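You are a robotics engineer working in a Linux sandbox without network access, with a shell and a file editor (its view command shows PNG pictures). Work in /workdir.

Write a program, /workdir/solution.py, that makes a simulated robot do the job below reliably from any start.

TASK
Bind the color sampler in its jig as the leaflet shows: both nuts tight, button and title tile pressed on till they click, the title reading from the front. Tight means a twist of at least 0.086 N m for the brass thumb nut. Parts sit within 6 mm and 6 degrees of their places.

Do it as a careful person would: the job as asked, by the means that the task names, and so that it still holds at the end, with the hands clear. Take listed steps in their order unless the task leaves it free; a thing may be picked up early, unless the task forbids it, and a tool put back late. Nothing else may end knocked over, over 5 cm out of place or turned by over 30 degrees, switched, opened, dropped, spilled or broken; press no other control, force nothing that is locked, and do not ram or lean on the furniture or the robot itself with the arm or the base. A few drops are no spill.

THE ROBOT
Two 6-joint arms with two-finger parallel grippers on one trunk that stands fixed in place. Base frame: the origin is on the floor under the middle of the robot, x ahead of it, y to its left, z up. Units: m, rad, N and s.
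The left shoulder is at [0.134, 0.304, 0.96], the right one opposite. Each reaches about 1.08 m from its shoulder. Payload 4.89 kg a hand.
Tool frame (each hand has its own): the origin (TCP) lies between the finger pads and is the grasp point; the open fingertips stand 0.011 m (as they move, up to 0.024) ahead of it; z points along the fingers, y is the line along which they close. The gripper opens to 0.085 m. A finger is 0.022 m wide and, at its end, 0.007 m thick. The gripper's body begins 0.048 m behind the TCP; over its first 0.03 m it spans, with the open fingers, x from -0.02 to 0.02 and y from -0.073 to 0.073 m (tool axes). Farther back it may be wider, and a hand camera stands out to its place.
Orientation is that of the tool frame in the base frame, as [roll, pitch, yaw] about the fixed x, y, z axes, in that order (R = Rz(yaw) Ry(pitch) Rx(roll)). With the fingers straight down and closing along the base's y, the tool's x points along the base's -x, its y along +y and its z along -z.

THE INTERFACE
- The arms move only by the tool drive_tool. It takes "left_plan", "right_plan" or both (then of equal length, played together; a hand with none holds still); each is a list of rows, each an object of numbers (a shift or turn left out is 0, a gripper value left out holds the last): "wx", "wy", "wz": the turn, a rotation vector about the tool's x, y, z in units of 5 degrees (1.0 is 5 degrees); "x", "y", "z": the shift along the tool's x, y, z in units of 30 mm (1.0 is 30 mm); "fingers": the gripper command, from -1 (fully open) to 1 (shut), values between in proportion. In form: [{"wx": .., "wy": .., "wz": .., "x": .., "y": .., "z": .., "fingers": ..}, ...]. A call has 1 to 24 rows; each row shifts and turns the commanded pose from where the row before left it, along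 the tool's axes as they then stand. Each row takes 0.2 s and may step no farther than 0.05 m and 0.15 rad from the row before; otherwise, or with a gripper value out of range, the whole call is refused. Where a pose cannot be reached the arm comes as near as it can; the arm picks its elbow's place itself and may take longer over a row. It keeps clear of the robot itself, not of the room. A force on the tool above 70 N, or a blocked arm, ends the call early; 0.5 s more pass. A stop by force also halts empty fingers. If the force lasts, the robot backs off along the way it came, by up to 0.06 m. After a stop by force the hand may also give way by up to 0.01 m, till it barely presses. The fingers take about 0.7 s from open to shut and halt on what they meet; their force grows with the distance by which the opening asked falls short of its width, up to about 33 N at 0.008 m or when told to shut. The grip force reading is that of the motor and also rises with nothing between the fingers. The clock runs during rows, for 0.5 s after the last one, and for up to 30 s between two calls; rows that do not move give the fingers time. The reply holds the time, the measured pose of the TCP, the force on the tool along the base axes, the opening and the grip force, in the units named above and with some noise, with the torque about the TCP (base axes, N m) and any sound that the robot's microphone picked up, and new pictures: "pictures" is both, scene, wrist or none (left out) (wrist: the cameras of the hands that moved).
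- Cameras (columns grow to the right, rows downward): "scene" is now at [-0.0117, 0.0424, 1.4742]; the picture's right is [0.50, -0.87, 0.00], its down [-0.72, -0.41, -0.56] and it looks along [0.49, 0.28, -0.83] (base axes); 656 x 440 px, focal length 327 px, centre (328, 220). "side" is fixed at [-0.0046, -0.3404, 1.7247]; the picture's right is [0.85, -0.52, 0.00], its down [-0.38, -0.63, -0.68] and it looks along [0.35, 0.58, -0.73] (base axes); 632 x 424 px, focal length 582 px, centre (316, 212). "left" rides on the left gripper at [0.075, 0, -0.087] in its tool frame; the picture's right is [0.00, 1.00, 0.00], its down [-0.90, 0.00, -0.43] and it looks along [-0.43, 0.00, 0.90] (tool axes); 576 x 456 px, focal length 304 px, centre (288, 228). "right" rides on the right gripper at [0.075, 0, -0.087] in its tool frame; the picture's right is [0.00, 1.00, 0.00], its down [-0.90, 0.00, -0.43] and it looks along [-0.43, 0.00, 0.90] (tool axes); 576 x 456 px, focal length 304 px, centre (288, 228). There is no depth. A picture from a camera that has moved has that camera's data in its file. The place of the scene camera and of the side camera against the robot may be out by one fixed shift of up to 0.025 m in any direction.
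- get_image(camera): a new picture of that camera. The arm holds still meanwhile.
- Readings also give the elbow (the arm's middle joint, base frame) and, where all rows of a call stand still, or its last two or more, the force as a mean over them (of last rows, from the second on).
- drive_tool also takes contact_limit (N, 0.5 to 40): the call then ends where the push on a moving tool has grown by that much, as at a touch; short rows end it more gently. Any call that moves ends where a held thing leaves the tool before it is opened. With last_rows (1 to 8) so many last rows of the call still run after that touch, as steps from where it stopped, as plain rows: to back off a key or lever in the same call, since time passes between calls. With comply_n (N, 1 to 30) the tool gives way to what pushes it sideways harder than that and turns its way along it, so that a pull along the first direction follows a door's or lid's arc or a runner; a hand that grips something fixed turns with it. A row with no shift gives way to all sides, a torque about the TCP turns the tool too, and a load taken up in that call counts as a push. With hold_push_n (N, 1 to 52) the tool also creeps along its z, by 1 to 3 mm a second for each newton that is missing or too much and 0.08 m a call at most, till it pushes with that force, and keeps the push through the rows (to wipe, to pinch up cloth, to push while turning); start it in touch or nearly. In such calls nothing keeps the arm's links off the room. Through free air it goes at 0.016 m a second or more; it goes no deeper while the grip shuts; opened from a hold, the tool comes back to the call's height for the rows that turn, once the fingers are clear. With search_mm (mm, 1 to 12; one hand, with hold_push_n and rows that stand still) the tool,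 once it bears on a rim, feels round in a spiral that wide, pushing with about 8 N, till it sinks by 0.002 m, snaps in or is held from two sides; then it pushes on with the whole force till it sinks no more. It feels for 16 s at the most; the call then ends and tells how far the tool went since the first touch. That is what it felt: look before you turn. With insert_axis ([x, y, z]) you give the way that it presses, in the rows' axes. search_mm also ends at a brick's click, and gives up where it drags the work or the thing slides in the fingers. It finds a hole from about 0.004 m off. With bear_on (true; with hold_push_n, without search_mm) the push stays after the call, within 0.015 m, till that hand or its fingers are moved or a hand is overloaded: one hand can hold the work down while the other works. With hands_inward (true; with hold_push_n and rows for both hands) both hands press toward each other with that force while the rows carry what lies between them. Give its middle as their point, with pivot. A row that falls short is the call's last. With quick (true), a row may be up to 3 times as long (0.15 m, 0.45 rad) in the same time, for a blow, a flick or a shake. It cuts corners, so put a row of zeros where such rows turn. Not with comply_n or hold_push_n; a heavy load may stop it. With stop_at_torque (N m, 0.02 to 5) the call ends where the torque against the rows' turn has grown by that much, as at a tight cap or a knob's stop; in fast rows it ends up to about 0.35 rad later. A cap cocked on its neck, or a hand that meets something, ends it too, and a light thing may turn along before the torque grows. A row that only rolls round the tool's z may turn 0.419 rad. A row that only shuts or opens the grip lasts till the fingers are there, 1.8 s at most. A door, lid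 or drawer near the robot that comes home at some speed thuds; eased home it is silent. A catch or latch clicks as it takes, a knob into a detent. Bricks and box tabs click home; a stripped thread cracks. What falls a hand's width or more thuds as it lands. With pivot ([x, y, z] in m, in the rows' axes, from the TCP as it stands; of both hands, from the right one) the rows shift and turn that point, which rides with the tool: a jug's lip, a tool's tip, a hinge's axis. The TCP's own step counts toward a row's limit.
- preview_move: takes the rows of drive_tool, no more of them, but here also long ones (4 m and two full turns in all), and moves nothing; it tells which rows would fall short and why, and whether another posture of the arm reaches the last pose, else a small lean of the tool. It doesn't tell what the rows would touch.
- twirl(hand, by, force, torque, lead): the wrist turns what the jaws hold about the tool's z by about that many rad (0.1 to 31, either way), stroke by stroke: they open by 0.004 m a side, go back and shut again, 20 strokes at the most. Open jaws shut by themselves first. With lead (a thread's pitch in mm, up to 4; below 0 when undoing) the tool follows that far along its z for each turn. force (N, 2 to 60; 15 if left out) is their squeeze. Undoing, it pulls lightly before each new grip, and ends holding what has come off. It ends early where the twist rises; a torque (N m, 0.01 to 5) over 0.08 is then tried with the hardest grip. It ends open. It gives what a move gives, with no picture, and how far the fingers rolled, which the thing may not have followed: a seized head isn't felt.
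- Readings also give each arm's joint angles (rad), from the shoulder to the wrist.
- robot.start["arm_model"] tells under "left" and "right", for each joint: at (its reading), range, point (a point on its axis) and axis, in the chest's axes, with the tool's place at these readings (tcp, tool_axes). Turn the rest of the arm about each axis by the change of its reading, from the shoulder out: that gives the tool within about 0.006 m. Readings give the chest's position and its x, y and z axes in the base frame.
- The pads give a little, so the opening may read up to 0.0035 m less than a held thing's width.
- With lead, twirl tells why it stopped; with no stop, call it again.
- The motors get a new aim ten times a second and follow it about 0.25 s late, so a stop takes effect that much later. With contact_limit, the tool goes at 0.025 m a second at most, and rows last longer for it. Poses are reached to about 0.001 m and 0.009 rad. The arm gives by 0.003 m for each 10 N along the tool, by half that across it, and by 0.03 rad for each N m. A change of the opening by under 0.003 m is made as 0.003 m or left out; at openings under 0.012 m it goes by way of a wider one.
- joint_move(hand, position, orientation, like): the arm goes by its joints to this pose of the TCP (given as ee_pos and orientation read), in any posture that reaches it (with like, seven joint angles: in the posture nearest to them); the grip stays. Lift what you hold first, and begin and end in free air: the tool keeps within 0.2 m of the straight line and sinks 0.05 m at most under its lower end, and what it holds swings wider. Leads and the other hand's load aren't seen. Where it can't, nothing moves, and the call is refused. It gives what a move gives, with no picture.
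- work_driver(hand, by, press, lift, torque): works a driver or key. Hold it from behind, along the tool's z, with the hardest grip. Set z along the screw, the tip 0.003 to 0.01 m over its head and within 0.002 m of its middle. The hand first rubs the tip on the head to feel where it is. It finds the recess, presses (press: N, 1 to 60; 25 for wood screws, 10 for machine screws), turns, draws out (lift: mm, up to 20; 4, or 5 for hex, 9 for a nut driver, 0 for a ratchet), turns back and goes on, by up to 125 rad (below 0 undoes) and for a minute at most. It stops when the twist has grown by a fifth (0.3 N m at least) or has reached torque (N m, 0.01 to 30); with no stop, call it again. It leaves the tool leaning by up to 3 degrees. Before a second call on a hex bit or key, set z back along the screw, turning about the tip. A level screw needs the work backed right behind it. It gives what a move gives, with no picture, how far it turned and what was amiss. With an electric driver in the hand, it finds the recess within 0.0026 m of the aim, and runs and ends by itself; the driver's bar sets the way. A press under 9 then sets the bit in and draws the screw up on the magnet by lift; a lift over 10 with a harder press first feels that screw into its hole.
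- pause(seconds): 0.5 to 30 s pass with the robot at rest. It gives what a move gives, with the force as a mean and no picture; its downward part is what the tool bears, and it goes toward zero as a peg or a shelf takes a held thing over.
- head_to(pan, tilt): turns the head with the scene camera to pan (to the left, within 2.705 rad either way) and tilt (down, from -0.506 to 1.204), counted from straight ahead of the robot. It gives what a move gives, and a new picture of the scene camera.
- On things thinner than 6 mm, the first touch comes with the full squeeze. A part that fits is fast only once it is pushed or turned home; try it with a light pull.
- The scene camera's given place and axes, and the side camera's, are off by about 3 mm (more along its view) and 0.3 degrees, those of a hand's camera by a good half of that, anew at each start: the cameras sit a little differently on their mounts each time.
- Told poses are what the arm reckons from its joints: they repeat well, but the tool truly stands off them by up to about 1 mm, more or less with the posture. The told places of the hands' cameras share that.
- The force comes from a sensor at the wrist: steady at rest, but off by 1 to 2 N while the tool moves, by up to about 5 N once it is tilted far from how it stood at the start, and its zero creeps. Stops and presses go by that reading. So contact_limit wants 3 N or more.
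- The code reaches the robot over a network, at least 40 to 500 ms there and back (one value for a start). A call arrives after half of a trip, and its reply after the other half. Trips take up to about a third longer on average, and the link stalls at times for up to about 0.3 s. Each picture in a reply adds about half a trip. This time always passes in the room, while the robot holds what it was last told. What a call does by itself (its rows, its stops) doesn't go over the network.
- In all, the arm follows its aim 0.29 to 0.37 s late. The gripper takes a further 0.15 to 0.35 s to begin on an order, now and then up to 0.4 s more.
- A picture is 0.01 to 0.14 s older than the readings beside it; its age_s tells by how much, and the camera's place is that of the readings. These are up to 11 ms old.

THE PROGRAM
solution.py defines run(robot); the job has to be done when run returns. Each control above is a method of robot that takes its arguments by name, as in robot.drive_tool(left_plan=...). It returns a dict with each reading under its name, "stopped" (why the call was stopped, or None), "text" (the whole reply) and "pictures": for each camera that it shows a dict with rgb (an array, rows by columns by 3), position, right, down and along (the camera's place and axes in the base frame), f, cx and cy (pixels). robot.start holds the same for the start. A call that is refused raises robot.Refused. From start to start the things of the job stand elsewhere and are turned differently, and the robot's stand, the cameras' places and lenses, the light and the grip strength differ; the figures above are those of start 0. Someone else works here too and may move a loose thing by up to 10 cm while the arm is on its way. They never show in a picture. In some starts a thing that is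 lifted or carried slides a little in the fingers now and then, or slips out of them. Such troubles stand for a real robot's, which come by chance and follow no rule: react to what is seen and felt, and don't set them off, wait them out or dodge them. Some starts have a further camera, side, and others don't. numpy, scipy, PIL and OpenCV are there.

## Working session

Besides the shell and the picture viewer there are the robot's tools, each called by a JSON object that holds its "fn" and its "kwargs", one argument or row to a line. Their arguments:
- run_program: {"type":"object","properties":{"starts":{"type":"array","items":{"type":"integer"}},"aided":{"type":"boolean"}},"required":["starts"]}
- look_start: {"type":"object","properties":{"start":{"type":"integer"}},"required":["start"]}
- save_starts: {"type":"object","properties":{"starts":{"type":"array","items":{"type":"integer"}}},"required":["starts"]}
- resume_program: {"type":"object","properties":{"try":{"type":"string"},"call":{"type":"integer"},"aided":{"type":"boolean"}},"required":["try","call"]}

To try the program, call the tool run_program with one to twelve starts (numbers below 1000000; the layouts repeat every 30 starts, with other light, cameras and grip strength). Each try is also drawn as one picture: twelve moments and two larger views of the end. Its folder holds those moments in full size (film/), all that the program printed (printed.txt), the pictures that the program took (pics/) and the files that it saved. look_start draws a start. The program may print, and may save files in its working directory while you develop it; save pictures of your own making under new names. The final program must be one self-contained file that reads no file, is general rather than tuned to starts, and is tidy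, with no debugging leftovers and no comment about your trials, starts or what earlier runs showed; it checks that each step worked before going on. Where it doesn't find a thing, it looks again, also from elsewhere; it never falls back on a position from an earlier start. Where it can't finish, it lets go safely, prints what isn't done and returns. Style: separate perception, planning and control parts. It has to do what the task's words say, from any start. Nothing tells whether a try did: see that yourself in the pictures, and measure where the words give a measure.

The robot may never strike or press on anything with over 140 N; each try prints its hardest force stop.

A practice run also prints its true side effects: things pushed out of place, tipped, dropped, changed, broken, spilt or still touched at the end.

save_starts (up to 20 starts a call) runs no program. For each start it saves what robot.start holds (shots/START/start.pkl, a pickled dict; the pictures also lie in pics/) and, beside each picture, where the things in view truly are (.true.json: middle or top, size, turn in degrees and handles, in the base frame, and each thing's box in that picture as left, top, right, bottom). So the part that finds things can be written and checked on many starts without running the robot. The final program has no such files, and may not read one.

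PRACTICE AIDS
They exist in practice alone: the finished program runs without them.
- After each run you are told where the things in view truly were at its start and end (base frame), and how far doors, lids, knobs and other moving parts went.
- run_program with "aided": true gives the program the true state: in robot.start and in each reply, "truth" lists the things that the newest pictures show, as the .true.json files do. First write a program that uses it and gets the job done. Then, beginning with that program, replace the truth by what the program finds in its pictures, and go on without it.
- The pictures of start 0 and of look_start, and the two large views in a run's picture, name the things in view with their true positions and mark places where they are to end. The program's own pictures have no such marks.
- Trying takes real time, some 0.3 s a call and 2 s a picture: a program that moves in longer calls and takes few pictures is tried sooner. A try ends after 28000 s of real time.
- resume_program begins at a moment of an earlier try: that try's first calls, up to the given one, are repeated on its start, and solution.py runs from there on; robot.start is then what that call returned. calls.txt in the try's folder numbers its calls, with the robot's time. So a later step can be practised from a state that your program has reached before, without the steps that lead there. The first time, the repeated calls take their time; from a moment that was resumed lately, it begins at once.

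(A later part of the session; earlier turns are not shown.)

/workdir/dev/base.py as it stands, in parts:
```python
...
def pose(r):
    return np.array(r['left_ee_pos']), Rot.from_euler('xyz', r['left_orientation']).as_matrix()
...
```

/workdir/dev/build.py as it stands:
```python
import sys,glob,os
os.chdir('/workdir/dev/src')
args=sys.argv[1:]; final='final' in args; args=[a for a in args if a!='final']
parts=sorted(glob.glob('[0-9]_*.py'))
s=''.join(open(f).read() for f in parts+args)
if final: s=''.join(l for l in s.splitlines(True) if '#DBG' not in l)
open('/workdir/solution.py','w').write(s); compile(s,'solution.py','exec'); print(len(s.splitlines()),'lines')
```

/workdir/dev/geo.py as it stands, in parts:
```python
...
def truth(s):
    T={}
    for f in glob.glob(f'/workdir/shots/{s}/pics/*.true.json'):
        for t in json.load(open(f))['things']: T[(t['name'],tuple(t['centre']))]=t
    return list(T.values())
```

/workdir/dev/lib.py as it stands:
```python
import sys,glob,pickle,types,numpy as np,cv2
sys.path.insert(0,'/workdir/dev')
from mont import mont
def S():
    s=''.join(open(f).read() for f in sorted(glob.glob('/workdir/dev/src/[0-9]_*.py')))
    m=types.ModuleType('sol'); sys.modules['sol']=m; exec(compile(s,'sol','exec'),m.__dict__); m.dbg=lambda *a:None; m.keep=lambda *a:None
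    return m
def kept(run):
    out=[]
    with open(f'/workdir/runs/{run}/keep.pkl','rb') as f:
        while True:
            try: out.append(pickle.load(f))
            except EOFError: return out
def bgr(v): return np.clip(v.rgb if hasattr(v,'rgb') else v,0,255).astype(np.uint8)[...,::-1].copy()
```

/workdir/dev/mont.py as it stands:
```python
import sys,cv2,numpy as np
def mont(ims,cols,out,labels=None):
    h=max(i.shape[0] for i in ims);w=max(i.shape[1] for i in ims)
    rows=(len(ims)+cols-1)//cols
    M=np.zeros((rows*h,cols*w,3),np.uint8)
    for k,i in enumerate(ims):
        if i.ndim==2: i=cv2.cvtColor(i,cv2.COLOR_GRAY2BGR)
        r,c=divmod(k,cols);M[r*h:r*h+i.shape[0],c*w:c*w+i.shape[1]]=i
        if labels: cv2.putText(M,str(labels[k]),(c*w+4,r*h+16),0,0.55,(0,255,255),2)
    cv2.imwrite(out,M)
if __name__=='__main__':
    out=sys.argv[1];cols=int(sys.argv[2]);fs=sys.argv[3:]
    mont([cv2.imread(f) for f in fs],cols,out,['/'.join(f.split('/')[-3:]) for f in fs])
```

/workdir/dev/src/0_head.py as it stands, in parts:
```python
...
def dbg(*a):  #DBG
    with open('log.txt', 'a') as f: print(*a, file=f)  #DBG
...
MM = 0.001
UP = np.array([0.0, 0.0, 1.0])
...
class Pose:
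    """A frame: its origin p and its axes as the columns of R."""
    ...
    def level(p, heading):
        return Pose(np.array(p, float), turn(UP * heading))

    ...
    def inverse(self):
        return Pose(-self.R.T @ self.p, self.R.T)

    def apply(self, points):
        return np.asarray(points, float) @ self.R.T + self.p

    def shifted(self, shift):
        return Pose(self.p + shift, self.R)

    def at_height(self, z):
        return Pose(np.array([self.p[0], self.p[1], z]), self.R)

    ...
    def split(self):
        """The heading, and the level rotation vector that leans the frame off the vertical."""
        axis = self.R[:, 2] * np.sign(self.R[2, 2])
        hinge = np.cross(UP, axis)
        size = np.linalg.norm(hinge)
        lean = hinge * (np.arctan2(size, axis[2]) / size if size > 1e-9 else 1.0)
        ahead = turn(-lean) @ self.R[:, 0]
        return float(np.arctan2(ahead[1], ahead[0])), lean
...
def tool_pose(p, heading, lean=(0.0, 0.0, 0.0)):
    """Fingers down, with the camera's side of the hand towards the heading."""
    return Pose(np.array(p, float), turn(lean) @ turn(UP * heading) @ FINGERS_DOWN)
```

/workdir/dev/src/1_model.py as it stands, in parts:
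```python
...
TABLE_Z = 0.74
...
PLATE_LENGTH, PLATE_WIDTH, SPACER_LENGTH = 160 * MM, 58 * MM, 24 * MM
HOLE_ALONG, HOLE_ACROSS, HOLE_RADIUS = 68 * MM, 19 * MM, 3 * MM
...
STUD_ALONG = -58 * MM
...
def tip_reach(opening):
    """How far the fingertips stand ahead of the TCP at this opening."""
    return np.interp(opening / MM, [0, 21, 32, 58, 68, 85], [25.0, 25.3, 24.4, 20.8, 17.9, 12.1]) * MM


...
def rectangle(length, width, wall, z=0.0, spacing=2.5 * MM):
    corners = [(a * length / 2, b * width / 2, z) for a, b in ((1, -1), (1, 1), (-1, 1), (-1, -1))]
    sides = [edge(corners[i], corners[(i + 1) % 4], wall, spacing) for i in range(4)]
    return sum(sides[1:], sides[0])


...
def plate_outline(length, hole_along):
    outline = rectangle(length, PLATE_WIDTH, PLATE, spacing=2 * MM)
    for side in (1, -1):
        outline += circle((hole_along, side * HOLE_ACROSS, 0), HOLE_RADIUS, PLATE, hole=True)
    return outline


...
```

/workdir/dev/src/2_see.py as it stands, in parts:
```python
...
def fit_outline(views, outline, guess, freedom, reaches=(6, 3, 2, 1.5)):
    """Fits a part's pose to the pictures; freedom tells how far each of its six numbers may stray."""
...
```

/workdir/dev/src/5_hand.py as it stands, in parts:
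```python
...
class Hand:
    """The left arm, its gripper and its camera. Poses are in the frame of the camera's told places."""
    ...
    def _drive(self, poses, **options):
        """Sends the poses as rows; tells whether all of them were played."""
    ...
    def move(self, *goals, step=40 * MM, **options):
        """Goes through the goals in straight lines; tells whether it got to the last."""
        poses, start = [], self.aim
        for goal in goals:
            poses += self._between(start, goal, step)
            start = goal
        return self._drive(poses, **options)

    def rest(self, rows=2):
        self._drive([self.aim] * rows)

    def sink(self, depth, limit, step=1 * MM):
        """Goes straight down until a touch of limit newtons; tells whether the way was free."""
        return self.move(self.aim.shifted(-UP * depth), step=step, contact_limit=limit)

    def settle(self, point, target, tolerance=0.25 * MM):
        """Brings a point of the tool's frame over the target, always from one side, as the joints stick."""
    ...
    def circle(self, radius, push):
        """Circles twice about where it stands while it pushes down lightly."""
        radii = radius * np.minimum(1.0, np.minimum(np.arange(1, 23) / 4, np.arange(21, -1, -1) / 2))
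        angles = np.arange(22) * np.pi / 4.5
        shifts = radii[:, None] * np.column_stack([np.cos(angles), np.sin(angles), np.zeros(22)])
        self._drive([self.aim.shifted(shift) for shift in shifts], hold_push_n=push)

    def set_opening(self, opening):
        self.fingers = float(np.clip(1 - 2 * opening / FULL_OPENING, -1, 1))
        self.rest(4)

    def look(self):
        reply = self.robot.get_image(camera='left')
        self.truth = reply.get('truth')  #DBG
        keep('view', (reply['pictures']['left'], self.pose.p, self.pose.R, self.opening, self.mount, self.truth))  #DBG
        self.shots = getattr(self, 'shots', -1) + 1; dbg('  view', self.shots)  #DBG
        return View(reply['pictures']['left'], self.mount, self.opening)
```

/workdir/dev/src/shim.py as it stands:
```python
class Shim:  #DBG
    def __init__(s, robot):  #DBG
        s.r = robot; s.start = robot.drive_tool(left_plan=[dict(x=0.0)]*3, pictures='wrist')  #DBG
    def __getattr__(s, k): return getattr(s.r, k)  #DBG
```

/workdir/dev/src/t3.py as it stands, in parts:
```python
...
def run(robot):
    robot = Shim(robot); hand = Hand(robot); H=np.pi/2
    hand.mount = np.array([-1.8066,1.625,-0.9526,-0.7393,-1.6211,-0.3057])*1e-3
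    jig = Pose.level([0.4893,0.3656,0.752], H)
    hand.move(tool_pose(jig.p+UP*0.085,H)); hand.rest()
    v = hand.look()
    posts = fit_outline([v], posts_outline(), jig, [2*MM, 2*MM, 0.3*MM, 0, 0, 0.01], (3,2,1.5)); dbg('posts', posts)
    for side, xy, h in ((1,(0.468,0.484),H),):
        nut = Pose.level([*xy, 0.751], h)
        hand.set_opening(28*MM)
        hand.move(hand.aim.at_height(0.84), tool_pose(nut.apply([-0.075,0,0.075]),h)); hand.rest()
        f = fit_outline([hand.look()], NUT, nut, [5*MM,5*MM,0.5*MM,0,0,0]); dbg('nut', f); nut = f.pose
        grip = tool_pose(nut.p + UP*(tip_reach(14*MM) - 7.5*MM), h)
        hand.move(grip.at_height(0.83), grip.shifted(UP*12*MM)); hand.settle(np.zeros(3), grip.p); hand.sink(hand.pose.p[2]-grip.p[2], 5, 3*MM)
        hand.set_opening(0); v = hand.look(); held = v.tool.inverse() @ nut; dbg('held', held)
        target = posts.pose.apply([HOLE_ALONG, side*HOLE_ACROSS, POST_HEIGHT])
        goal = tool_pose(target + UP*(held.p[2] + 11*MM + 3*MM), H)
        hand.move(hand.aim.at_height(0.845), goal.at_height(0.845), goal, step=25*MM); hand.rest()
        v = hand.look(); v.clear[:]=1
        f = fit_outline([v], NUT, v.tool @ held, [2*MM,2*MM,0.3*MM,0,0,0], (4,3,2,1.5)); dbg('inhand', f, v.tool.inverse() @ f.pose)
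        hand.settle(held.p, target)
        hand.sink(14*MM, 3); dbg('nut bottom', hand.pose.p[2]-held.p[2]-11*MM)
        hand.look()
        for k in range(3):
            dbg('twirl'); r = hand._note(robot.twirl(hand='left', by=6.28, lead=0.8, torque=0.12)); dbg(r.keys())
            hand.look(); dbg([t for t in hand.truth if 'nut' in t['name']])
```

```bash
cd /workdir; cat runs/011_start0/log.txt | cut -c1-220 | head -40 | grep -v "drive n7"; python3 - <<'E'
import sys; sys.path.insert(0,'dev')
from lib import *
K=kept('011_start0')
mont([bgr(K[i][1][0]['rgb']*1.5) for i in (1,2,3)],3,'view/a.png')
E
```

```text
    t605.2 <[489.86 365.22 830.55] h89.90 lean[ 0.4  -0.03]> F [-0.3 -0.6 -0.3] [0.09, -0.04, -0.01] w 0.07 0.0 
  drive n1 <[489.3 365.6 837. ] h90.00 lean[ 0. -0.]> 
    t607.4 <[489.36 366.22 836.85] h89.90 lean[-0.4   0.09]> F [-0.2 -0.5  0.1] [0.07, 0.0, -0.02] w 0.0848 0.0 
  drive n2 <[489.36 366.22 836.85] h90.00 lean[ 0. -0.]> 
    t608.8 <[489.36 366.22 836.85] h89.90 lean[-0.4   0.09]> F [-0.1 -0.4 -0.1] [0.06, 0.0, -0.01] w 0.0848 0.0 
  view 0
posts Fit(pose=<[489.56 365.87 751.87] h90.18 lean[0. 0.]>, support=1.0, count=37)
  drive n4 <[489.36 366.22 836.85] h90.00 lean[ 0. -0.]> 
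    t612.2 <[489.36 366.22 836.85] h89.90 lean[-0.4   0.09]> F [-0.2 -0.3  0.2] [0.06, -0.02, -0.02] w 0.0285 0.1 
  drive n3 <[468. 409. 826.] h90.00 lean[ 0. -0.]> 
    t613.8 <[467.26 408.42 826.45] h89.90 lean[-0.52  0.02]> F [ 0.3 -1.1 -0.1] [0.15, 0.05, 0.0] w 0.0285 0.0 
  drive n2 <[467.26 408.42 826.45] h90.00 lean[ 0. -0.]> 
    t615.2 <[467.36 408.32 826.45] h89.90 lean[-0.4   0.09]> F [ 0.4 -0.9 -0.2] [0.14, 0.08, -0.02] w 0.0285 0.0 
  view 1
nut Fit(pose=<[466.81 484.45 751.17] h90.00 lean[0. 0.]>, support=1.0, count=60)
  drive n4 <[466.81 484.45 780.87] h90.00 lean[ 0. -0.]> 
    t617.7 <[467.26 484.52 780.15] h89.90 lean[-0.4   0.09]> F [-0.1 -0.8  0.7] [0.11, 0.0, 0.0] w 0.0285 0.1 
   miss [-0.4491 -0.0708 -0.    ]
    t620.1 <[466.86 484.82 780.25] h89.90 lean[-0.4   0.09]> F [ 0.1 -0.5 -0.4] [0.08, 0.01, 0.02] w 0.0285 0.0 
   miss [-0.0491 -0.3708 -0.    ]
    t622.6 <[466.36 484.52 780.25] h89.90 lean[-0.4   0.09]> F [-0.3  0.3  0.1] [-0.03, -0.02, -0.01] w 0.0285 0.1 
   miss [ 0.4509 -0.0708 -0.    ]
    t625.0 <[466.96 483.82 780.25] h89.90 lean[-0.4   0.09]> F [0.3 0.  0.1] [0.01, 0.05, 0.01] w 0.0285 0.1 
   miss [-0.1491  0.6292 -0.    ]
    t627.4 <[466.66 484.72 780.35] h89.90 lean[-0.4   0.09]> F [ 0.5 -0.2 -0.4] [0.06, 0.08, -0.01] w 0.0285 0.0 
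   miss [ 0.1509 -0.2708 -0.    ]
    t629.8 <[467.46 484.12 779.75] h89.90 lean[-0.4   0.09]> F [-0.4 -0.3 -0.1] [0.04, -0.02, -0.01] w 0.0285 0.0 
  drive n4 <[467.46 484.12 768.87] h90.00 lean[ 0. -0.]> {'contact_limit': 5}
    t631.7 <[467.36 484.02 772.65] h89.90 lean[-0.4   0.09]> F [-0.4 -0.1  0.6] [0.04, -0.05, 0.01] w 0.028 0.1 stopped in row 4 (left hand): touch
  drive n4 <[467.36 484.02 772.65] h90.00 lean[ 0. -0.]> 
    t634.3 <[467.36 484.02 774.85] h89.90 lean[-0.4   0.09]> F [-1.2 -0.5  6.9] [0.02, -0.01, 0.0] w 0.0 23.0 
  view 2
held <[ 0.4  -1.02 23.74] h-0.03 lean[-0.07  0.39]>
    t636.3 <[466.76 484.72 820.15] h89.90 lean[-0.4   0.02]> F [ 0.8  0.  -0.9] [0.0, 0.13, 0.0] w 0.0 25.3 stopped in row 3 (left hand): the held thing left the tool; the commanded pose is now the measured one
```

View /workdir/view/a.png

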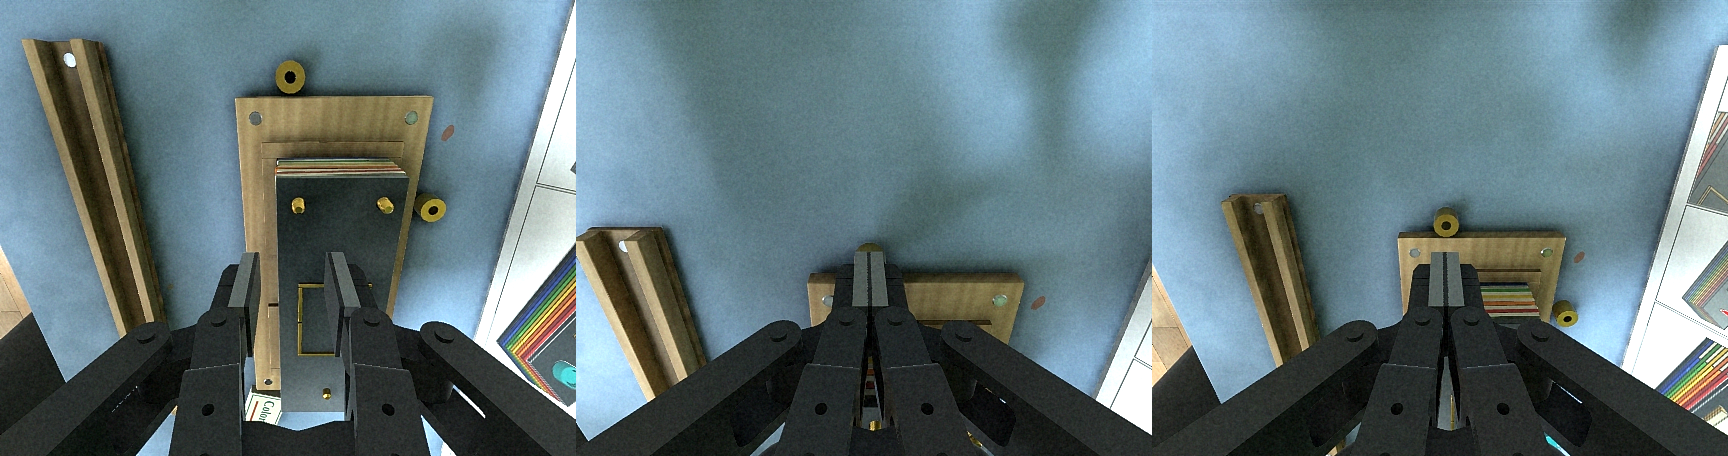

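```bash
cd /workdir; python3 - <<'E'
import sys; sys.path.insert(0,'dev')
from lib import *
from geo import truth,load
m=S()
ims=[]
for s in range(30):
    T=truth(s); fc=[t for t in T if t['name']=='black front cover']
    if not fc: print(s,'nofc'); continue
    jy=fc[0]['centre'][1]+0.285
    L=[]
    for t in T:
        if any(k in t['name'] for k in('nut','button','tile')):
            x,y=t['centre'][0]-0.49,t['centre'][1]-jy
            d=np.hypot(max(abs(x)-.05,0),max(abs(y)-.11,0))
            L.append(f"{t['name'].split()[-1][:3]}({x*1e3:.0f},{y*1e3:.0f})d{d*1e3:.0f}"+(f"@{t['yaw']:.0f}" if 'tile' in t['name'] else '')+(f"T{t['tilt']}" if t['tilt'] else ''))
    print(s,' '.join(sorted(L)))
E
```

```text
0 but(73,-96)d23 nut(-22,119)d9 nut(61,49)d11 til(-46,-141)d31@-106
1 but(-66,-86)d16 nut(-68,100)d18 nut(15,118)d8 til(-60,-159)d50@-84
2 but(-64,-39)d14 nut(4,166)d56 nut(57,141)d32 til(-18,-163)d53@-101
3 but(-69,-76)d19 nut(5,147)d37 nut(73,166)d61 til(-80,-177)d73@-52
4 but(68,-155)d48 nut(-76,151)d49 nut(60,135)d27 til(-54,-152)d42@-59
5 but(73,-38)d23 nut(-8,145)d35 nut(-80,157)d56 til(-60,-175)d66@-55
6 but(32,-128)d18 nut(1,140)d30 nut(74,51)d24 til(-39,-159)d49@133
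7 but(39,-129)d19 nut(-68,169)d62 nut(58,58)d8 til(-34,-152)d42@1
8 but(12,-135)d25 nut(-53,159)d49 nut(78,162)d59 til(-46,-150)d40@-75
9 but(77,-132)d35 nut(-64,125)d21 nut(66,125)d22 til(-37,-142)d32@-109
10 but(-17,-170)d60 nut(-101,159)d71 nut(-71,118)d22 til(-83,-171)d69@-60
11 but(69,-134)d31 nut(75,183)d77 nut(88,145)d52 til(4,-144)d34@-90
12 but(6,-130)d20 nut(-70,199)d91 nut(39,144)d34 til(-48,-179)d69@-85
13 but(-3,-123)d13 nut(-25,156)d46 nut(85,105)d35 til(-57,-169)d59@-94
14 but(85,-139)d45 nut(-36,142)d32 nut(70,18)d20 til(-59,-159)d50@-103
15 but(-72,-60)d22 nut(-12,151)d41 nut(72,45)d22 til(-27,-153)d43@-65
16 but(87,-170)d70 nut(41,195)d85 nut(86,191)d89 til(-53,-163)d53@-69
17 but(57,-163)d53 nut(-79,180)d76 nut(75,107)d25 til(-49,-142)d32@-90
18 but(65,-70)d15 nut(-77,99)d27 nut(16,123)d13 til(-21,-164)d54@-108
19 but(62,-126)d20 nut(-22,177)d67 nut(59,103)d9 til(-47,-135)d25@-98
20 but(46,-148)d38 nut(-183,87)d133 nut(-26,134)d24 til(-43,-157)d47@-103
21 but(15,-163)d53 nut(-68,144)d38 nut(6,158)d48 til(-40,-149)d39@-81
22 but(10,-167)d57 nut(-136,166)d103 nut(-67,131)d27 til(-63,-137)d30@-76
23 but(34,-141)d31 nut(-104,168)d79 nut(-57,67)d7 til(-22,-158)d48@-81
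24 but(16,-151)d41 nut(-98,158)d68 nut(8,154)d44 til(-43,-168)d58@-155
25 but(41,-123)d13 nut(-31,121)d11 nut(26,118)d8 til(-47,-155)d45@-70
26 but(35,-175)d65 nut(-73,130)d30 nut(66,188)d80 til(-44,-151)d41@-90
27 but(27,-152)d42 nut(-69,151)d45 nut(73,120)d25 til(-44,-138)d28@-71
28 but(51,-139)d29 nut(-51,178)d68 nut(87,82)d37 til(-38,-142)d32@32
29 but(27,-135)d25 nut(49,182)d72 nut(66,88)d16 til(-33,-162)d52@-93
```

```bash
cd /workdir; python3 - <<'E'
p='/workdir/dev/src/t3.py'; s=open(p).read()
s=s.replace("grip = tool_pose(nut.p + UP*(tip_reach(14*MM) - 7.5*MM), h)","grip = tool_pose(nut.p + [0,4*MM,0] + UP*(tip_reach(14*MM) - 7.5*MM), h)")
s=s.replace("hand.settle(np.zeros(3), grip.p);","hand.settle(np.zeros(3), grip.p, 0.8*MM);")
s=s.replace("hand.settle(held.p, target)","held = v.tool.inverse() @ f.pose; hand.settle(held.p, target, 0.35*MM)")
s=s.replace("goal = tool_pose(target + UP*(held.p[2] + 11*MM + 3*MM), H)","goal = tool_pose(target + [0,4*MM,0] + UP*(held.p[2] + 11*MM + 3*MM), H)")
s=s.replace("        hand.look()\n        for k","        hand.look(); hand.set_opening(24*MM); hand.settle(np.zeros(3), target, 0.4*MM); hand.look(); dbg([t for t in hand.truth if 'nut' in t['name']])\n        for k")
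s=s.replace("dbg(r.keys())","")
s=s.replace("dbg([t for t in hand.truth if 'nut' in t['name']])","dbg([(t['centre'],t['yaw'],t['tilt']) for t in hand.truth if 'nut' in t['name']])")
open(p,'w').write(s)
E
python3 dev/build.py shim.py t3.py
```

```text
461 lines
```

{"fn": "resume_program", "kwargs": {
  "try": "010_start0",
  "call": 292,
  "aided": true
}}

```text
start 0: the program ran to its end; ended at 735 s after 31 calls; force stops 0; side effects: none; picture: runs/012_start0/film.png
truly, at the start (base frame, m): blue painted leaf middle [0.458, 0.635, 0.757], turned -84.0 degrees; cream spacer strip middle [0.36, 0.475, 0.755], turned -90.0 degrees; green painted leaf middle [0.367, 0.099, 0.757], turned -98.0 degrees; cream spacer strip middle [0.365, 0.428, 0.755], turned -96.0 degrees; yellow painted leaf middle [0.342, 0.669, 0.757], turned -95.0 degrees; cream spacer strip middle [0.359, 0.38, 0.755], turned -101.0 degrees; orange painted leaf middle [0.46, 0.072, 0.757], turned -89.0 degrees; cream spacer strip middle [0.355, 0.328, 0.755], turned -90.0 degrees; red painted leaf middle [0.546, 0.636, 0.757], turned -87.0 degrees; cream spacer strip middle [0.36, 0.244, 0.755], turned -95.0 degrees; black front cover middle [0.545, 0.08, 0.758], turned -90.0 degrees; brass thumb nut middle [0.551, 0.414, 0.745], turned -12.0 degrees; brass thumb nut middle [0.468, 0.484, 0.745], turned -88.0 degrees; title tile middle [0.444, 0.224, 0.744], turned -106.0 degrees; teal button middle [0.563, 0.269, 0.745], turned -103.0 degrees; green sample album middle [0.539, -0.279, 1.122], turned -90.0 degrees
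truly, at the end (base frame, m): blue painted leaf middle [0.491, 0.365, 0.756], turned -90.0 degrees; cream spacer strip middle [0.49, 0.433, 0.757], turned -90.0 degrees; green painted leaf middle [0.49, 0.365, 0.762], turned -90.0 degrees; cream spacer strip middle [0.49, 0.433, 0.763], turned -90.0 degrees; yellow painted leaf middle [0.49, 0.365, 0.768], turned -90.0 degrees; cream spacer strip middle [0.49, 0.433, 0.769], turned -90.0 degrees; orange painted leaf middle [0.49, 0.365, 0.774], turned -90.0 degrees; cream spacer strip middle [0.49, 0.433, 0.775], turned -90.0 degrees; red painted leaf middle [0.491, 0.365, 0.78], turned -89.0 degrees; cream spacer strip middle [0.49, 0.433, 0.781], turned -89.0 degrees; black front cover middle [0.49, 0.364, 0.787], turned -90.0 degrees; brass thumb nut middle [0.551, 0.414, 0.745], turned -12.0 degrees; brass thumb nut middle [0.471, 0.433, 0.794], turned -67.0 degrees; title tile middle [0.444, 0.224, 0.744], turned -106.0 degrees; teal button middle [0.563, 0.269, 0.745], turned -103.0 degrees; black back cover middle [0.49, 0.365, 0.772], turned -90.0 degrees
```

```bash
cd /workdir; cat runs/012_start0/log.txt | grep -vE "drive n|miss" | cut -c1-420 | tail -n +10;  python3 - <<'E'
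import sys; sys.path.insert(0,'dev')
from lib import *
K=kept('012_start0')
mont([cv2.resize(bgr(k[1][0]['rgb']*1.5)[190:340,200:390],None,fx=2.3,fy=2.3,interpolation=cv2.INTER_CUBIC) for k in K[2:]],4,'view/a.png')
E
```

```text
nut Fit(pose=<[466.93 484.52 751.17] h90.00 lean[0. 0.]>, support=1.0, count=60)
    t617.9 <[467.46 488.42 780.65] h89.90 lean[-0.4   0.09]> F [-0.4 -0.8  0.4] [0.09, -0.04, 0.01] w 0.0285 0.1 
    t619.8 <[467.26 488.22 768.55] h89.90 lean[-0.4   0.09]> F [-0.2 -0.8  0.3] [0.11, -0.04, 0.01] w 0.0285 0.2 
    t622.3 <[467.26 488.22 768.55] h89.90 lean[-0.4   0.09]> F [-0.2 -1.   0.1] [0.14, -0.04, 0.0] w 0.0145 32.8 
  view 2
held <[-4.   -0.87 17.43] h-0.04 lean[-0.08  0.43]>
    t625.6 <[469.96 438.62 827.75] h89.90 lean[-0.4   0.09]> F [-0.3 -1.   0.1] [0.12, -0.03, 0.0] w 0.0145 33.2 
    t627.0 <[469.96 438.72 827.85] h89.90 lean[-0.4   0.09]> F [-0.1 -1.1  0.1] [0.15, -0.01, -0.01] w 0.0145 33.4 
  view 3
inhand Fit(pose=<[470.66 435.54 810.48] h90.01 lean[ 0.   -0.01]>, support=0.8709677419354839, count=31) <[-3.68  0.12 17.42] h-0.04 lean[-0.08  0.43]>
    t630.0 <[470.76 437.02 827.55] h89.90 lean[-0.4   0.09]> F [-0.6 -0.3 -0.3] [0.02, -0.05, -0.02] w 0.0145 32.8 
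    t632.5 <[470.26 438.32 827.55] h89.90 lean[-0.4   0.09]> F [ 0.  -0.6 -0.2] [0.09, 0.0, 0.0] w 0.0145 32.5 
    t634.9 <[470.26 437.12 826.95] h89.90 lean[-0.4   0.09]> F [ 0.   0.2 -0.2] [-0.04, 0.02, 0.02] w 0.0145 33.3 
    t637.3 <[469.76 438.02 827.95] h89.90 lean[-0.4   0.09]> F [ 0.1 -0.4 -0.4] [0.06, 0.03, -0.01] w 0.0145 33.2 
    t639.8 <[470.76 437.52 827.65] h89.90 lean[-0.4   0.09]> F [-0.8  0.2 -0.4] [-0.04, -0.1, -0.01] w 0.0145 32.2 
    t642.2 <[470.76 437.32 822.45] h89.90 lean[-0.4   0.09]> F [-0.5 -0.1 -0.1] [0.01, 0.01, -0.01] w 0.0145 32.6 stopped in row 7 (left hand): touch
nut bottom 0.7940332150116693
  view 4
    t645.0 <[470.86 437.32 822.55] h89.90 lean[-0.4   0.09]> F [-0.3 -0.3  0.5] [0.04, -0.02, 0.0] w 0.0245 0.0 
    t647.5 <[470.26 433.52 822.65] h89.90 lean[-0.4   0.09]> F [ 0.6 -0.5 -0.2] [0.07, 0.09, 0.01] w 0.0245 0.0 
  view 5
[([0.551, 0.414, 0.745], -12.0, 0), ([0.471, 0.433, 0.797], -81.0, 0)]
twirl
    t675.9 <[470.06 433.12 822.15] h89.95 lean[-0.52  0.21]> F [-0.1 -0.4 -0.1] [0.06, 0.01, 0.0] w 0.0225 0.0  fingers rolled: 6.283 strokes: 3
  view 6
[([0.551, 0.414, 0.745], -12.0, 0), ([0.471, 0.433, 0.796], -68.0, 0)]
twirl
    t704.5 <[469.86 433.52 821.25] h90.41 lean[-0.18  0.61]> F [ 0.1 -0.1  0.1] [0.01, 0.03, -0.03] w 0.0215 0.1  fingers rolled: 6.283 strokes: 3
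  view 7
[([0.551, 0.414, 0.745], -12.0, 0), ([0.471, 0.433, 0.795], -67.0, 0)]
twirl
    t733.8 <[470.06 433.52 820.75] h90.81 lean[-0.18  0.78]> F [-0.1 -0.2  0.2] [0.01, 0.0, 0.0] w 0.0215 0.1  fingers rolled: 6.283 strokes: 3
  view 8
[([0.551, 0.414, 0.745], -12.0, 0), ([0.471, 0.433, 0.794], -67.0, 0)]
```

View /workdir/view/a.png

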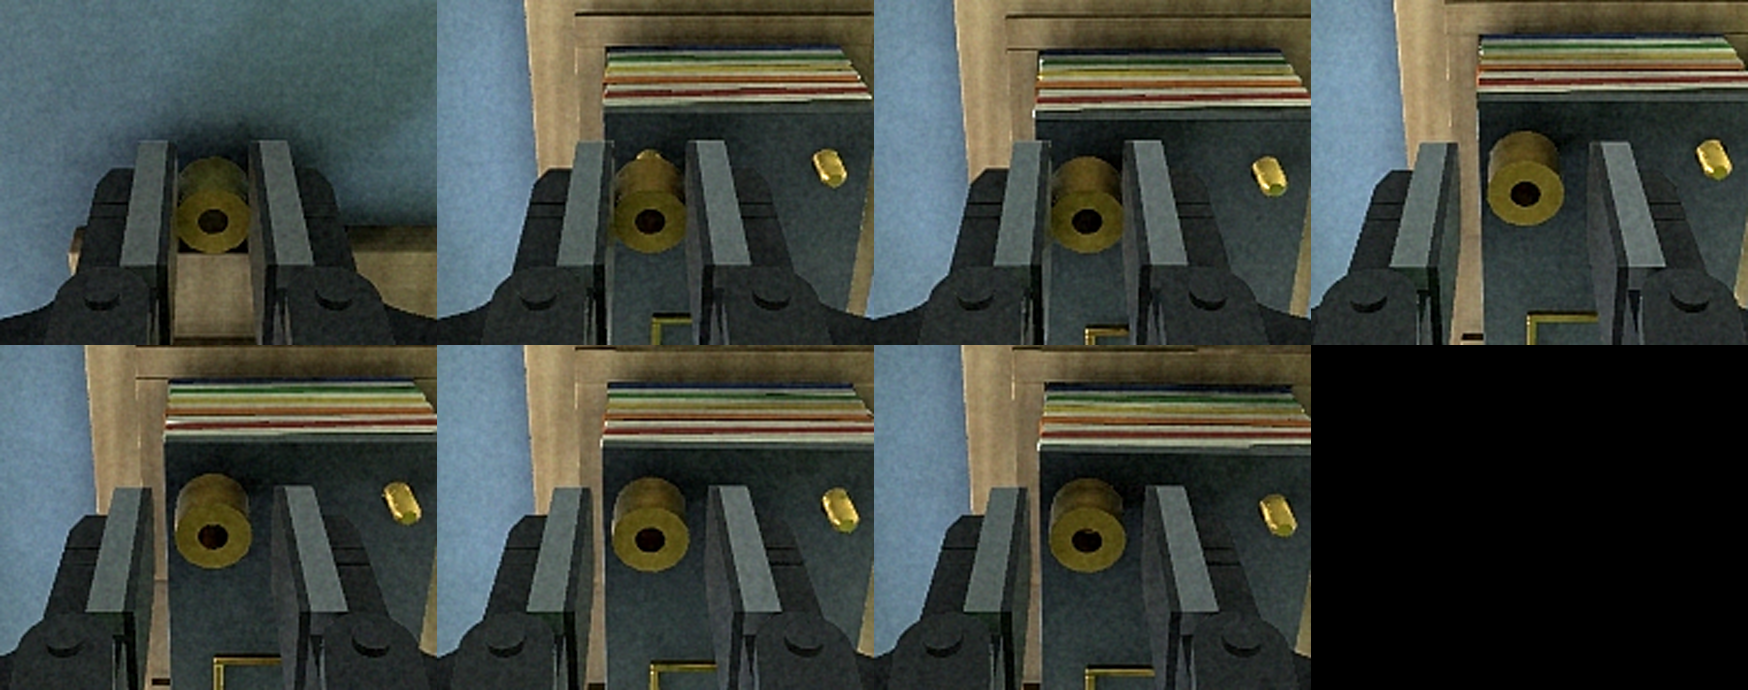

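```bash
cd /workdir; cat > dev/src/t4.py <<'E'
LEAF = plate_outline(PLATE_LENGTH, HOLE_ALONG)
BUTTON = circle((0,0,0), 11*MM, 9*MM, count=48)
TILE = rectangle(46*MM, 32*MM, 8*MM, spacing=1.5*MM)
def run(robot):
    robot = Shim(robot); hand = Hand(robot); H=np.pi/2
    hand.mount = np.array([-1.8066,1.625,-0.9526,-0.7393,-1.6211,-0.3057])*1e-3
    jig = Pose.level([0.4893,0.3656,0.752], H)
    def tr(n): dbg([(t['centre'],t['yaw'],t['tilt'],t['foot_top_z']) for t in hand.truth if n in t['name']])
    vs=[]
    for a in (0,-0.075,-0.133):
        hand.move(tool_pose(jig.apply([a,0,0.09]),H)); hand.rest(); vs.append(hand.look())
    f = fit_outline(vs, LEAF, jig.shifted(UP*0.033), [2*MM,2*MM,1*MM,.02,.02,.03],(3,2,1.5)); dbg('cover', f); cover=f.pose
    for name, xy, h, outline, height, width, along in (('button',(0.563,0.269),2*H,BUTTON,9.5*MM,22*MM,STUD_ALONG),('tile',(0.444,0.224),np.radians(74),TILE,8*MM,32*MM,0)):
        part = Pose.level([*xy, TABLE_Z+height], h)
        hand.set_opening(width+14*MM)
        hand.move(hand.aim.at_height(0.84), tool_pose(part.apply([-0.075,0,0.085]),h)); hand.rest()
        f = fit_outline([hand.look()], outline, part, [5*MM,5*MM,2*MM,0,0,0.1*(name=='tile')]); dbg(name, f); part = f.pose; h=part.heading
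        grip = tool_pose(part.at_height(TABLE_Z + 3*MM + tip_reach(width)).p, h)
        hand.move(grip.at_height(0.83), grip.shifted(UP*12*MM)); hand.settle(np.zeros(3), grip.p, 0.8*MM); hand.sink(hand.pose.p[2]-grip.p[2], 5, 3*MM)
        hand.set_opening(0); held = hand.pose.inverse() @ part; dbg('held', held)
        target = cover.apply([along,0,0])
        goal = Pose.level(target + UP*(height + 10*MM), cover.heading) @ held.inverse()
        hand.move(hand.aim.at_height(0.845), goal.at_height(0.845), goal, step=25*MM); hand.rest()
        v = hand.look(); v.clear[:]=1
        f = fit_outline([v], outline, v.tool @ held, [2*MM,2*MM,0.3*MM,0,0,0.05*(name=='tile')], (4,3,2,1.5)); held=v.tool.inverse() @ f.pose; dbg('inhand', f, held)
        hand.move(Pose.level(target + UP*(height + 10*MM), cover.heading) @ held.inverse())
        hand.settle(held.p, target, 0.35*MM)
        def gap(): dbg('GAP', (hand.pose.apply(held.p)[2]-height-cover.p[2])*1e3)
        hand.sink(14*MM, 4); gap(); hand.look(); tr(name)
        for push in (6,12,18,24,30):
            hand._drive([hand.aim]*8, hold_push_n=push); gap()
            if 'click' in hand.reply['text']: dbg(hand.reply.keys()); break
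        hand.look(); tr(name)
        hand.set_opening(width+10*MM); hand.move(hand.aim.at_height(0.85)); hand.look(); tr(name)
E
python3 dev/build.py shim.py t4.py
```

```text
467 lines
```

{"fn": "resume_program", "kwargs": {
  "try": "010_start0",
  "call": 292,
  "aided": true
}}

```text
start 0: the program ran to its end; ended at 716 s after 59 calls; force stops 0; side effects: none; picture: runs/013_start0/film.png
truly, at the start (base frame, m): blue painted leaf middle [0.458, 0.635, 0.757], turned -84.0 degrees; cream spacer strip middle [0.36, 0.475, 0.755], turned -90.0 degrees; green painted leaf middle [0.367, 0.099, 0.757], turned -98.0 degrees; cream spacer strip middle [0.365, 0.428, 0.755], turned -96.0 degrees; yellow painted leaf middle [0.342, 0.669, 0.757], turned -95.0 degrees; cream spacer strip middle [0.359, 0.38, 0.755], turned -101.0 degrees; orange painted leaf middle [0.46, 0.072, 0.757], turned -89.0 degrees; cream spacer strip middle [0.355, 0.328, 0.755], turned -90.0 degrees; red painted leaf middle [0.546, 0.636, 0.757], turned -87.0 degrees; cream spacer strip middle [0.36, 0.244, 0.755], turned -95.0 degrees; black front cover middle [0.545, 0.08, 0.758], turned -90.0 degrees; brass thumb nut middle [0.551, 0.414, 0.745], turned -12.0 degrees; brass thumb nut middle [0.468, 0.484, 0.745], turned -88.0 degrees; title tile middle [0.444, 0.224, 0.744], turned -106.0 degrees; teal button middle [0.563, 0.269, 0.745], turned -103.0 degrees; green sample album middle [0.539, -0.279, 1.122], turned -90.0 degrees
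truly, at the end (base frame, m): blue painted leaf middle [0.491, 0.365, 0.756], turned -90.0 degrees; green painted leaf middle [0.491, 0.365, 0.762], turned -90.0 degrees; yellow painted leaf middle [0.491, 0.365, 0.768], turned -90.0 degrees; orange painted leaf middle [0.491, 0.365, 0.774], turned -90.0 degrees; red painted leaf middle [0.493, 0.365, 0.78], turned -89.0 degrees; black front cover middle [0.493, 0.365, 0.787], turned -88.0 degrees; brass thumb nut middle [0.551, 0.414, 0.745], turned -12.0 degrees; brass thumb nut middle [0.468, 0.484, 0.745], turned -88.0 degrees; title tile middle [0.493, 0.365, 0.791], turned -90.0 degrees; teal button middle [0.494, 0.307, 0.792], turned 168.0 degrees; black back cover middle [0.49, 0.365, 0.772], turned -90.0 degrees; sampler leaflet middle [0.704, 0.369, 0.873], turned -87.0 degrees; green sample album middle [0.539, -0.279, 1.122], turned -90.0 degrees; black sample album middle [0.527, -0.203, 1.083], turned -90.0 degrees; brown sample album middle [0.535, -0.239, 1.139], turned -90.0 degrees; brown sample album middle [0.529, -0.162, 1.096], turned -90.0 degrees
```

```bash
cd /workdir; cat runs/013_start0/log.txt | grep -vE "drive n.*> $|miss" | grep -A2 -E "Fit|hold_push|contact|GAP|^\[" | cut -c1-320 | grep -v "^--";  python3 - <<'E'
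import sys; sys.path.insert(0,'dev')
from lib import *
K=kept('013_start0'); print(len(K))
def c(i,y,x=188): return cv2.resize(bgr(K[i][1][0]['rgb']*1.5)[y:y+160,x:x+200],None,fx=2.1,fy=2.1,interpolation=cv2.INTER_CUBIC)
mont([c(1,10),c(2,10),c(3,10),c(4,200),c(6,200),c(7,160),c(8,10),c(9,200),c(10,200),c(11,200),c(12,160)],4,'view/a.png')
E
```

```text
cover Fit(pose=<[489.77 365.47 785.68] h90.11 lean[-0.3   0.02]>, support=0.8540305010893247, count=459)
    t618.9 <[489.76 232.82 842.45] h89.90 lean[-0.4   0.09]> F [-0.4 -0.6 -0.4] [0.09, -0.03, 0.0] w 0.036 0.0 
    t622.5 <[637.76 268.92 834.15] h-179.91 lean[-0.49  0.29]> F [-1.8 -0.3  1. ] [0.11, -0.1, 0.01] w 0.0365 0.1 
button Fit(pose=<[562.78 269.06 748.43] h180.00 lean[0. 0.]>, support=0.9583333333333334, count=48)
    t626.3 <[563.06 268.92 779.65] h179.91 lean[-0.49  0.17]> F [ 0.1 -0.3  0.2] [0.03, 0.03, 0.0] w 0.036 0.2 
  drive n4 <[563.06 268.92 768.22] h180.00 lean[ 0. -0.]> {'contact_limit': 5}
    t628.3 <[563.06 268.92 768.25] h179.91 lean[-0.49  0.17]> F [-0.8 -0.5  0.5] [0.07, -0.09, 0.01] w 0.036 0.1 
    t630.5 <[563.06 268.92 768.45] h179.91 lean[-0.49  0.17]> F [-0.6 -0.6  0.3] [0.07, -0.07, 0.0] w 0.022 32.7 
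inhand Fit(pose=<[489.79 309.32 804.97] h90.39 lean[-0.42 -0.12]>, support=0.7407407407407407, count=27) <[ 0.98  0.09 20.05] h-0.09 lean[-0.49 -0.17]>
    t638.3 <[490.76 306.02 825.25] h90.18 lean[-0.23  0.38]> F [-0.6 -0.3  0.3] [0.02, -0.06, -0.01] w 0.022 32.2 
    t640.7 <[489.16 306.42 825.15] h90.18 lean[-0.23  0.38]> F [-0.2 -0.1  0.2] [0.0, -0.02, 0.0] w 0.022 32.6 
  drive n14 <[490.36 306.32 811.45] h90.02 lean[0.17 0.49]> {'contact_limit': 4}
    t654.1 <[490.36 306.12 816.15] h89.72 lean[-0.17  0.38]> F [-0.3  0.   2.3] [0.03, -0.04, 0.01] w 0.022 32.3 stopped in row 13 (left hand): touch
GAP 0.9155325713791074
  view 5
[([0.491, 0.306, 0.792], 167.0, 0, [0.787, 0.797])]
  drive n8 <[490.36 306.12 816.15] h90.02 lean[0.17 0.49]> {'hold_push_n': 6}
    t657.4 <[490.66 306.12 815.45] h89.72 lean[-0.17  0.38]> F [-0.3 -0.3  5.3] [0.05, 0.0, 0.01] w 0.022 32.8 
GAP 0.21553257137907345
  drive n8 <[490.66 306.12 815.45] h90.02 lean[0.17 0.49]> {'hold_push_n': 12}
    t660.0 <[490.76 306.32 813.95] h89.78 lean[-0.11  0.38]> F [-0.9 -0.2 11.2] [0.11, 0.03, 0.05] w 0.022 32.6  heard: snap
GAP -1.2835411757383675
  drive n8 <[490.76 306.32 813.95] h90.02 lean[0.17 0.49]> {'hold_push_n': 18}
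    t662.7 <[490.66 306.12 813.45] h89.72 lean[-0.11  0.21]> F [-0.7  0.4 17.6] [0.11, -0.04, 0.02] w 0.022 32.8 
GAP -1.7835691753410599
  drive n8 <[490.66 306.12 813.45] h90.02 lean[0.17 0.49]> {'hold_push_n': 24}
    t665.3 <[491.16 306.52 813.05] h89.78 lean[-0.23  0.09]> F [-1.  -1.1 23.5] [0.08, -0.02, 0.03] w 0.022 32.6 
GAP -2.1853200325243627
  drive n8 <[491.16 306.52 813.05] h90.02 lean[0.17 0.49]> {'hold_push_n': 30}
    t667.9 <[491.66 306.42 812.55] h89.67 lean[-0.12 -0.09]> F [-0.8  0.3 28.8] [0.08, -0.07, 0.01] w 0.022 33.0 
GAP -2.6831920333519887
  view 6
[([0.493, 0.307, 0.789], 167.0, 1, [0.784, 0.794])]
    t671.7 <[491.46 306.32 813.45] h89.67 lean[-0.17 -0.09]> F [-0.2 -0.5  0.4] [0.04, -0.03, -0.02] w 0.0315 0.0 
    t673.0 <[489.46 306.82 837.85] h89.73 lean[0.   0.49]> F [-0.2 -0.1 -0.2] [0.01, -0.02, 0.0] w 0.0315 0.0 
[([0.492, 0.307, 0.792], 167.0, 0, [0.787, 0.796])]
    t675.8 <[489.46 306.82 837.75] h89.73 lean[0.   0.61]> F [ 0.  -0.4 -0.3] [0.05, 0.0, -0.02] w 0.0465 0.0 
    t678.1 <[422.36 151.92 833.45] h74.03 lean[-0.03 -0.09]> F [-0.5  0.2  0. ] [-0.04, -0.06, 0.0] w 0.0465 0.0 
tile Fit(pose=<[443.43 224.82 746.91] h74.22 lean[0. 0.]>, support=1.0, count=102)
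    t682.0 <[443.76 224.82 779.75] h74.08 lean[-0.19 -0.04]> F [-0.4 -0.7  0.4] [0.1, -0.04, -0.03] w 0.0467 0.0 
  drive n5 <[443.76 224.82 767.4 ] h74.22 lean[ 0. -0.]> {'contact_limit': 5}
    t684.0 <[444.36 224.62 767.55] h74.08 lean[-0.22 -0.15]> F [-0.9 -0.5  0.3] [0.05, -0.1, -0.01] w 0.0465 0.1 
    t686.3 <[444.36 224.62 767.35] h74.08 lean[-0.22 -0.15]> F [-0.3 -0.8  0.7] [0.1, -0.02, -0.01] w 0.032 33.1 
inhand Fit(pose=<[489.21 365.24 802.  ] h89.83 lean[-0.28 -0.09]>, support=0.7901234567901234, count=81) <[-0.92 -1.57 20.5 ] h0.04 lean[0.21 0.17]>
    t692.9 <[491.06 366.32 823.85] h89.78 lean[-0.4  -0.26]> F [-0.4 -0.3  0.3] [0.03, -0.04, -0.02] w 0.032 32.3 
  drive n14 <[491.06 366.32 809.85] h90.15 lean[-0.17 -0.21]> {'contact_limit': 4}
    t696.3 <[491.46 366.42 814.95] h89.78 lean[-0.4 -0.2]> F [ 0.  -0.7  1.2] [0.09, 0.03, 0.01] w 0.032 32.6 stopped in row 13 (left hand): touch
GAP 0.7676638823082005
  view 10
[([0.492, 0.365, 0.792], -90.0, 1, [0.788, 0.796])]
  drive n8 <[491.46 366.42 814.95] h90.15 lean[-0.17 -0.21]> {'hold_push_n': 6}
    t699.5 <[491.66 366.42 814.55] h89.78 lean[-0.4 -0.2]> F [-0.8 -0.7  5.5] [0.1, 0.05, 0.02] w 0.032 32.7 
GAP 0.36766388230824454
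  drive n8 <[491.66 366.42 814.55] h90.15 lean[-0.17 -0.21]> {'hold_push_n': 12}
    t702.2 <[491.86 366.02 813.95] h89.78 lean[-0.29 -0.38]> F [-0.9  0.1 12.5] [0.17, 0.11, 0.04] w 0.032 32.8 
GAP -0.23880503894035954
  drive n8 <[491.86 366.02 813.95] h90.15 lean[-0.17 -0.21]> {'hold_push_n': 18}
    t704.9 <[492.26 366.02 813.55] h89.90 lean[-0.29 -0.38]> F [-3.3 -1.  18. ] [0.18, 0.07, 0.08] w 0.032 32.9 
GAP -0.6388050389403155
  drive n8 <[492.26 366.02 813.55] h90.15 lean[-0.17 -0.21]> {'hold_push_n': 24}
    t707.5 <[492.06 366.12 811.65] h89.90 lean[-0.4  -0.21]> F [-5.9 -0.4 25.6] [0.05, 0.15, 0.08] w 0.032 32.5  heard: snap
GAP -2.532336117691769
  drive n8 <[492.06 366.12 811.65] h90.15 lean[-0.17 -0.21]> {'hold_push_n': 30}
    t710.1 <[491.96 366.02 811.55] h89.90 lean[-0.29 -0.32]> F [-4.8  0.2 30. ] [0.11, 0.14, 0.09] w 0.032 32.5 
GAP -2.63736200713649
  view 11
[([0.493, 0.365, 0.79], -90.0, 0, [0.786, 0.794])]
    t713.9 <[491.76 366.02 811.75] h89.78 lean[-0.4 -0.2]> F [-0.7 -0.3  0.2] [0.04, -0.07, 0.01] w 0.042 0.1 
    t715.1 <[491.76 366.12 838.95] h89.84 lean[-0.29 -0.32]> F [-0.4 -0.2 -0.2] [0.01, -0.03, 0.0] w 0.042 0.0 
[([0.493, 0.365, 0.791], -90.0, 0, [0.786, 0.795])]
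13
```

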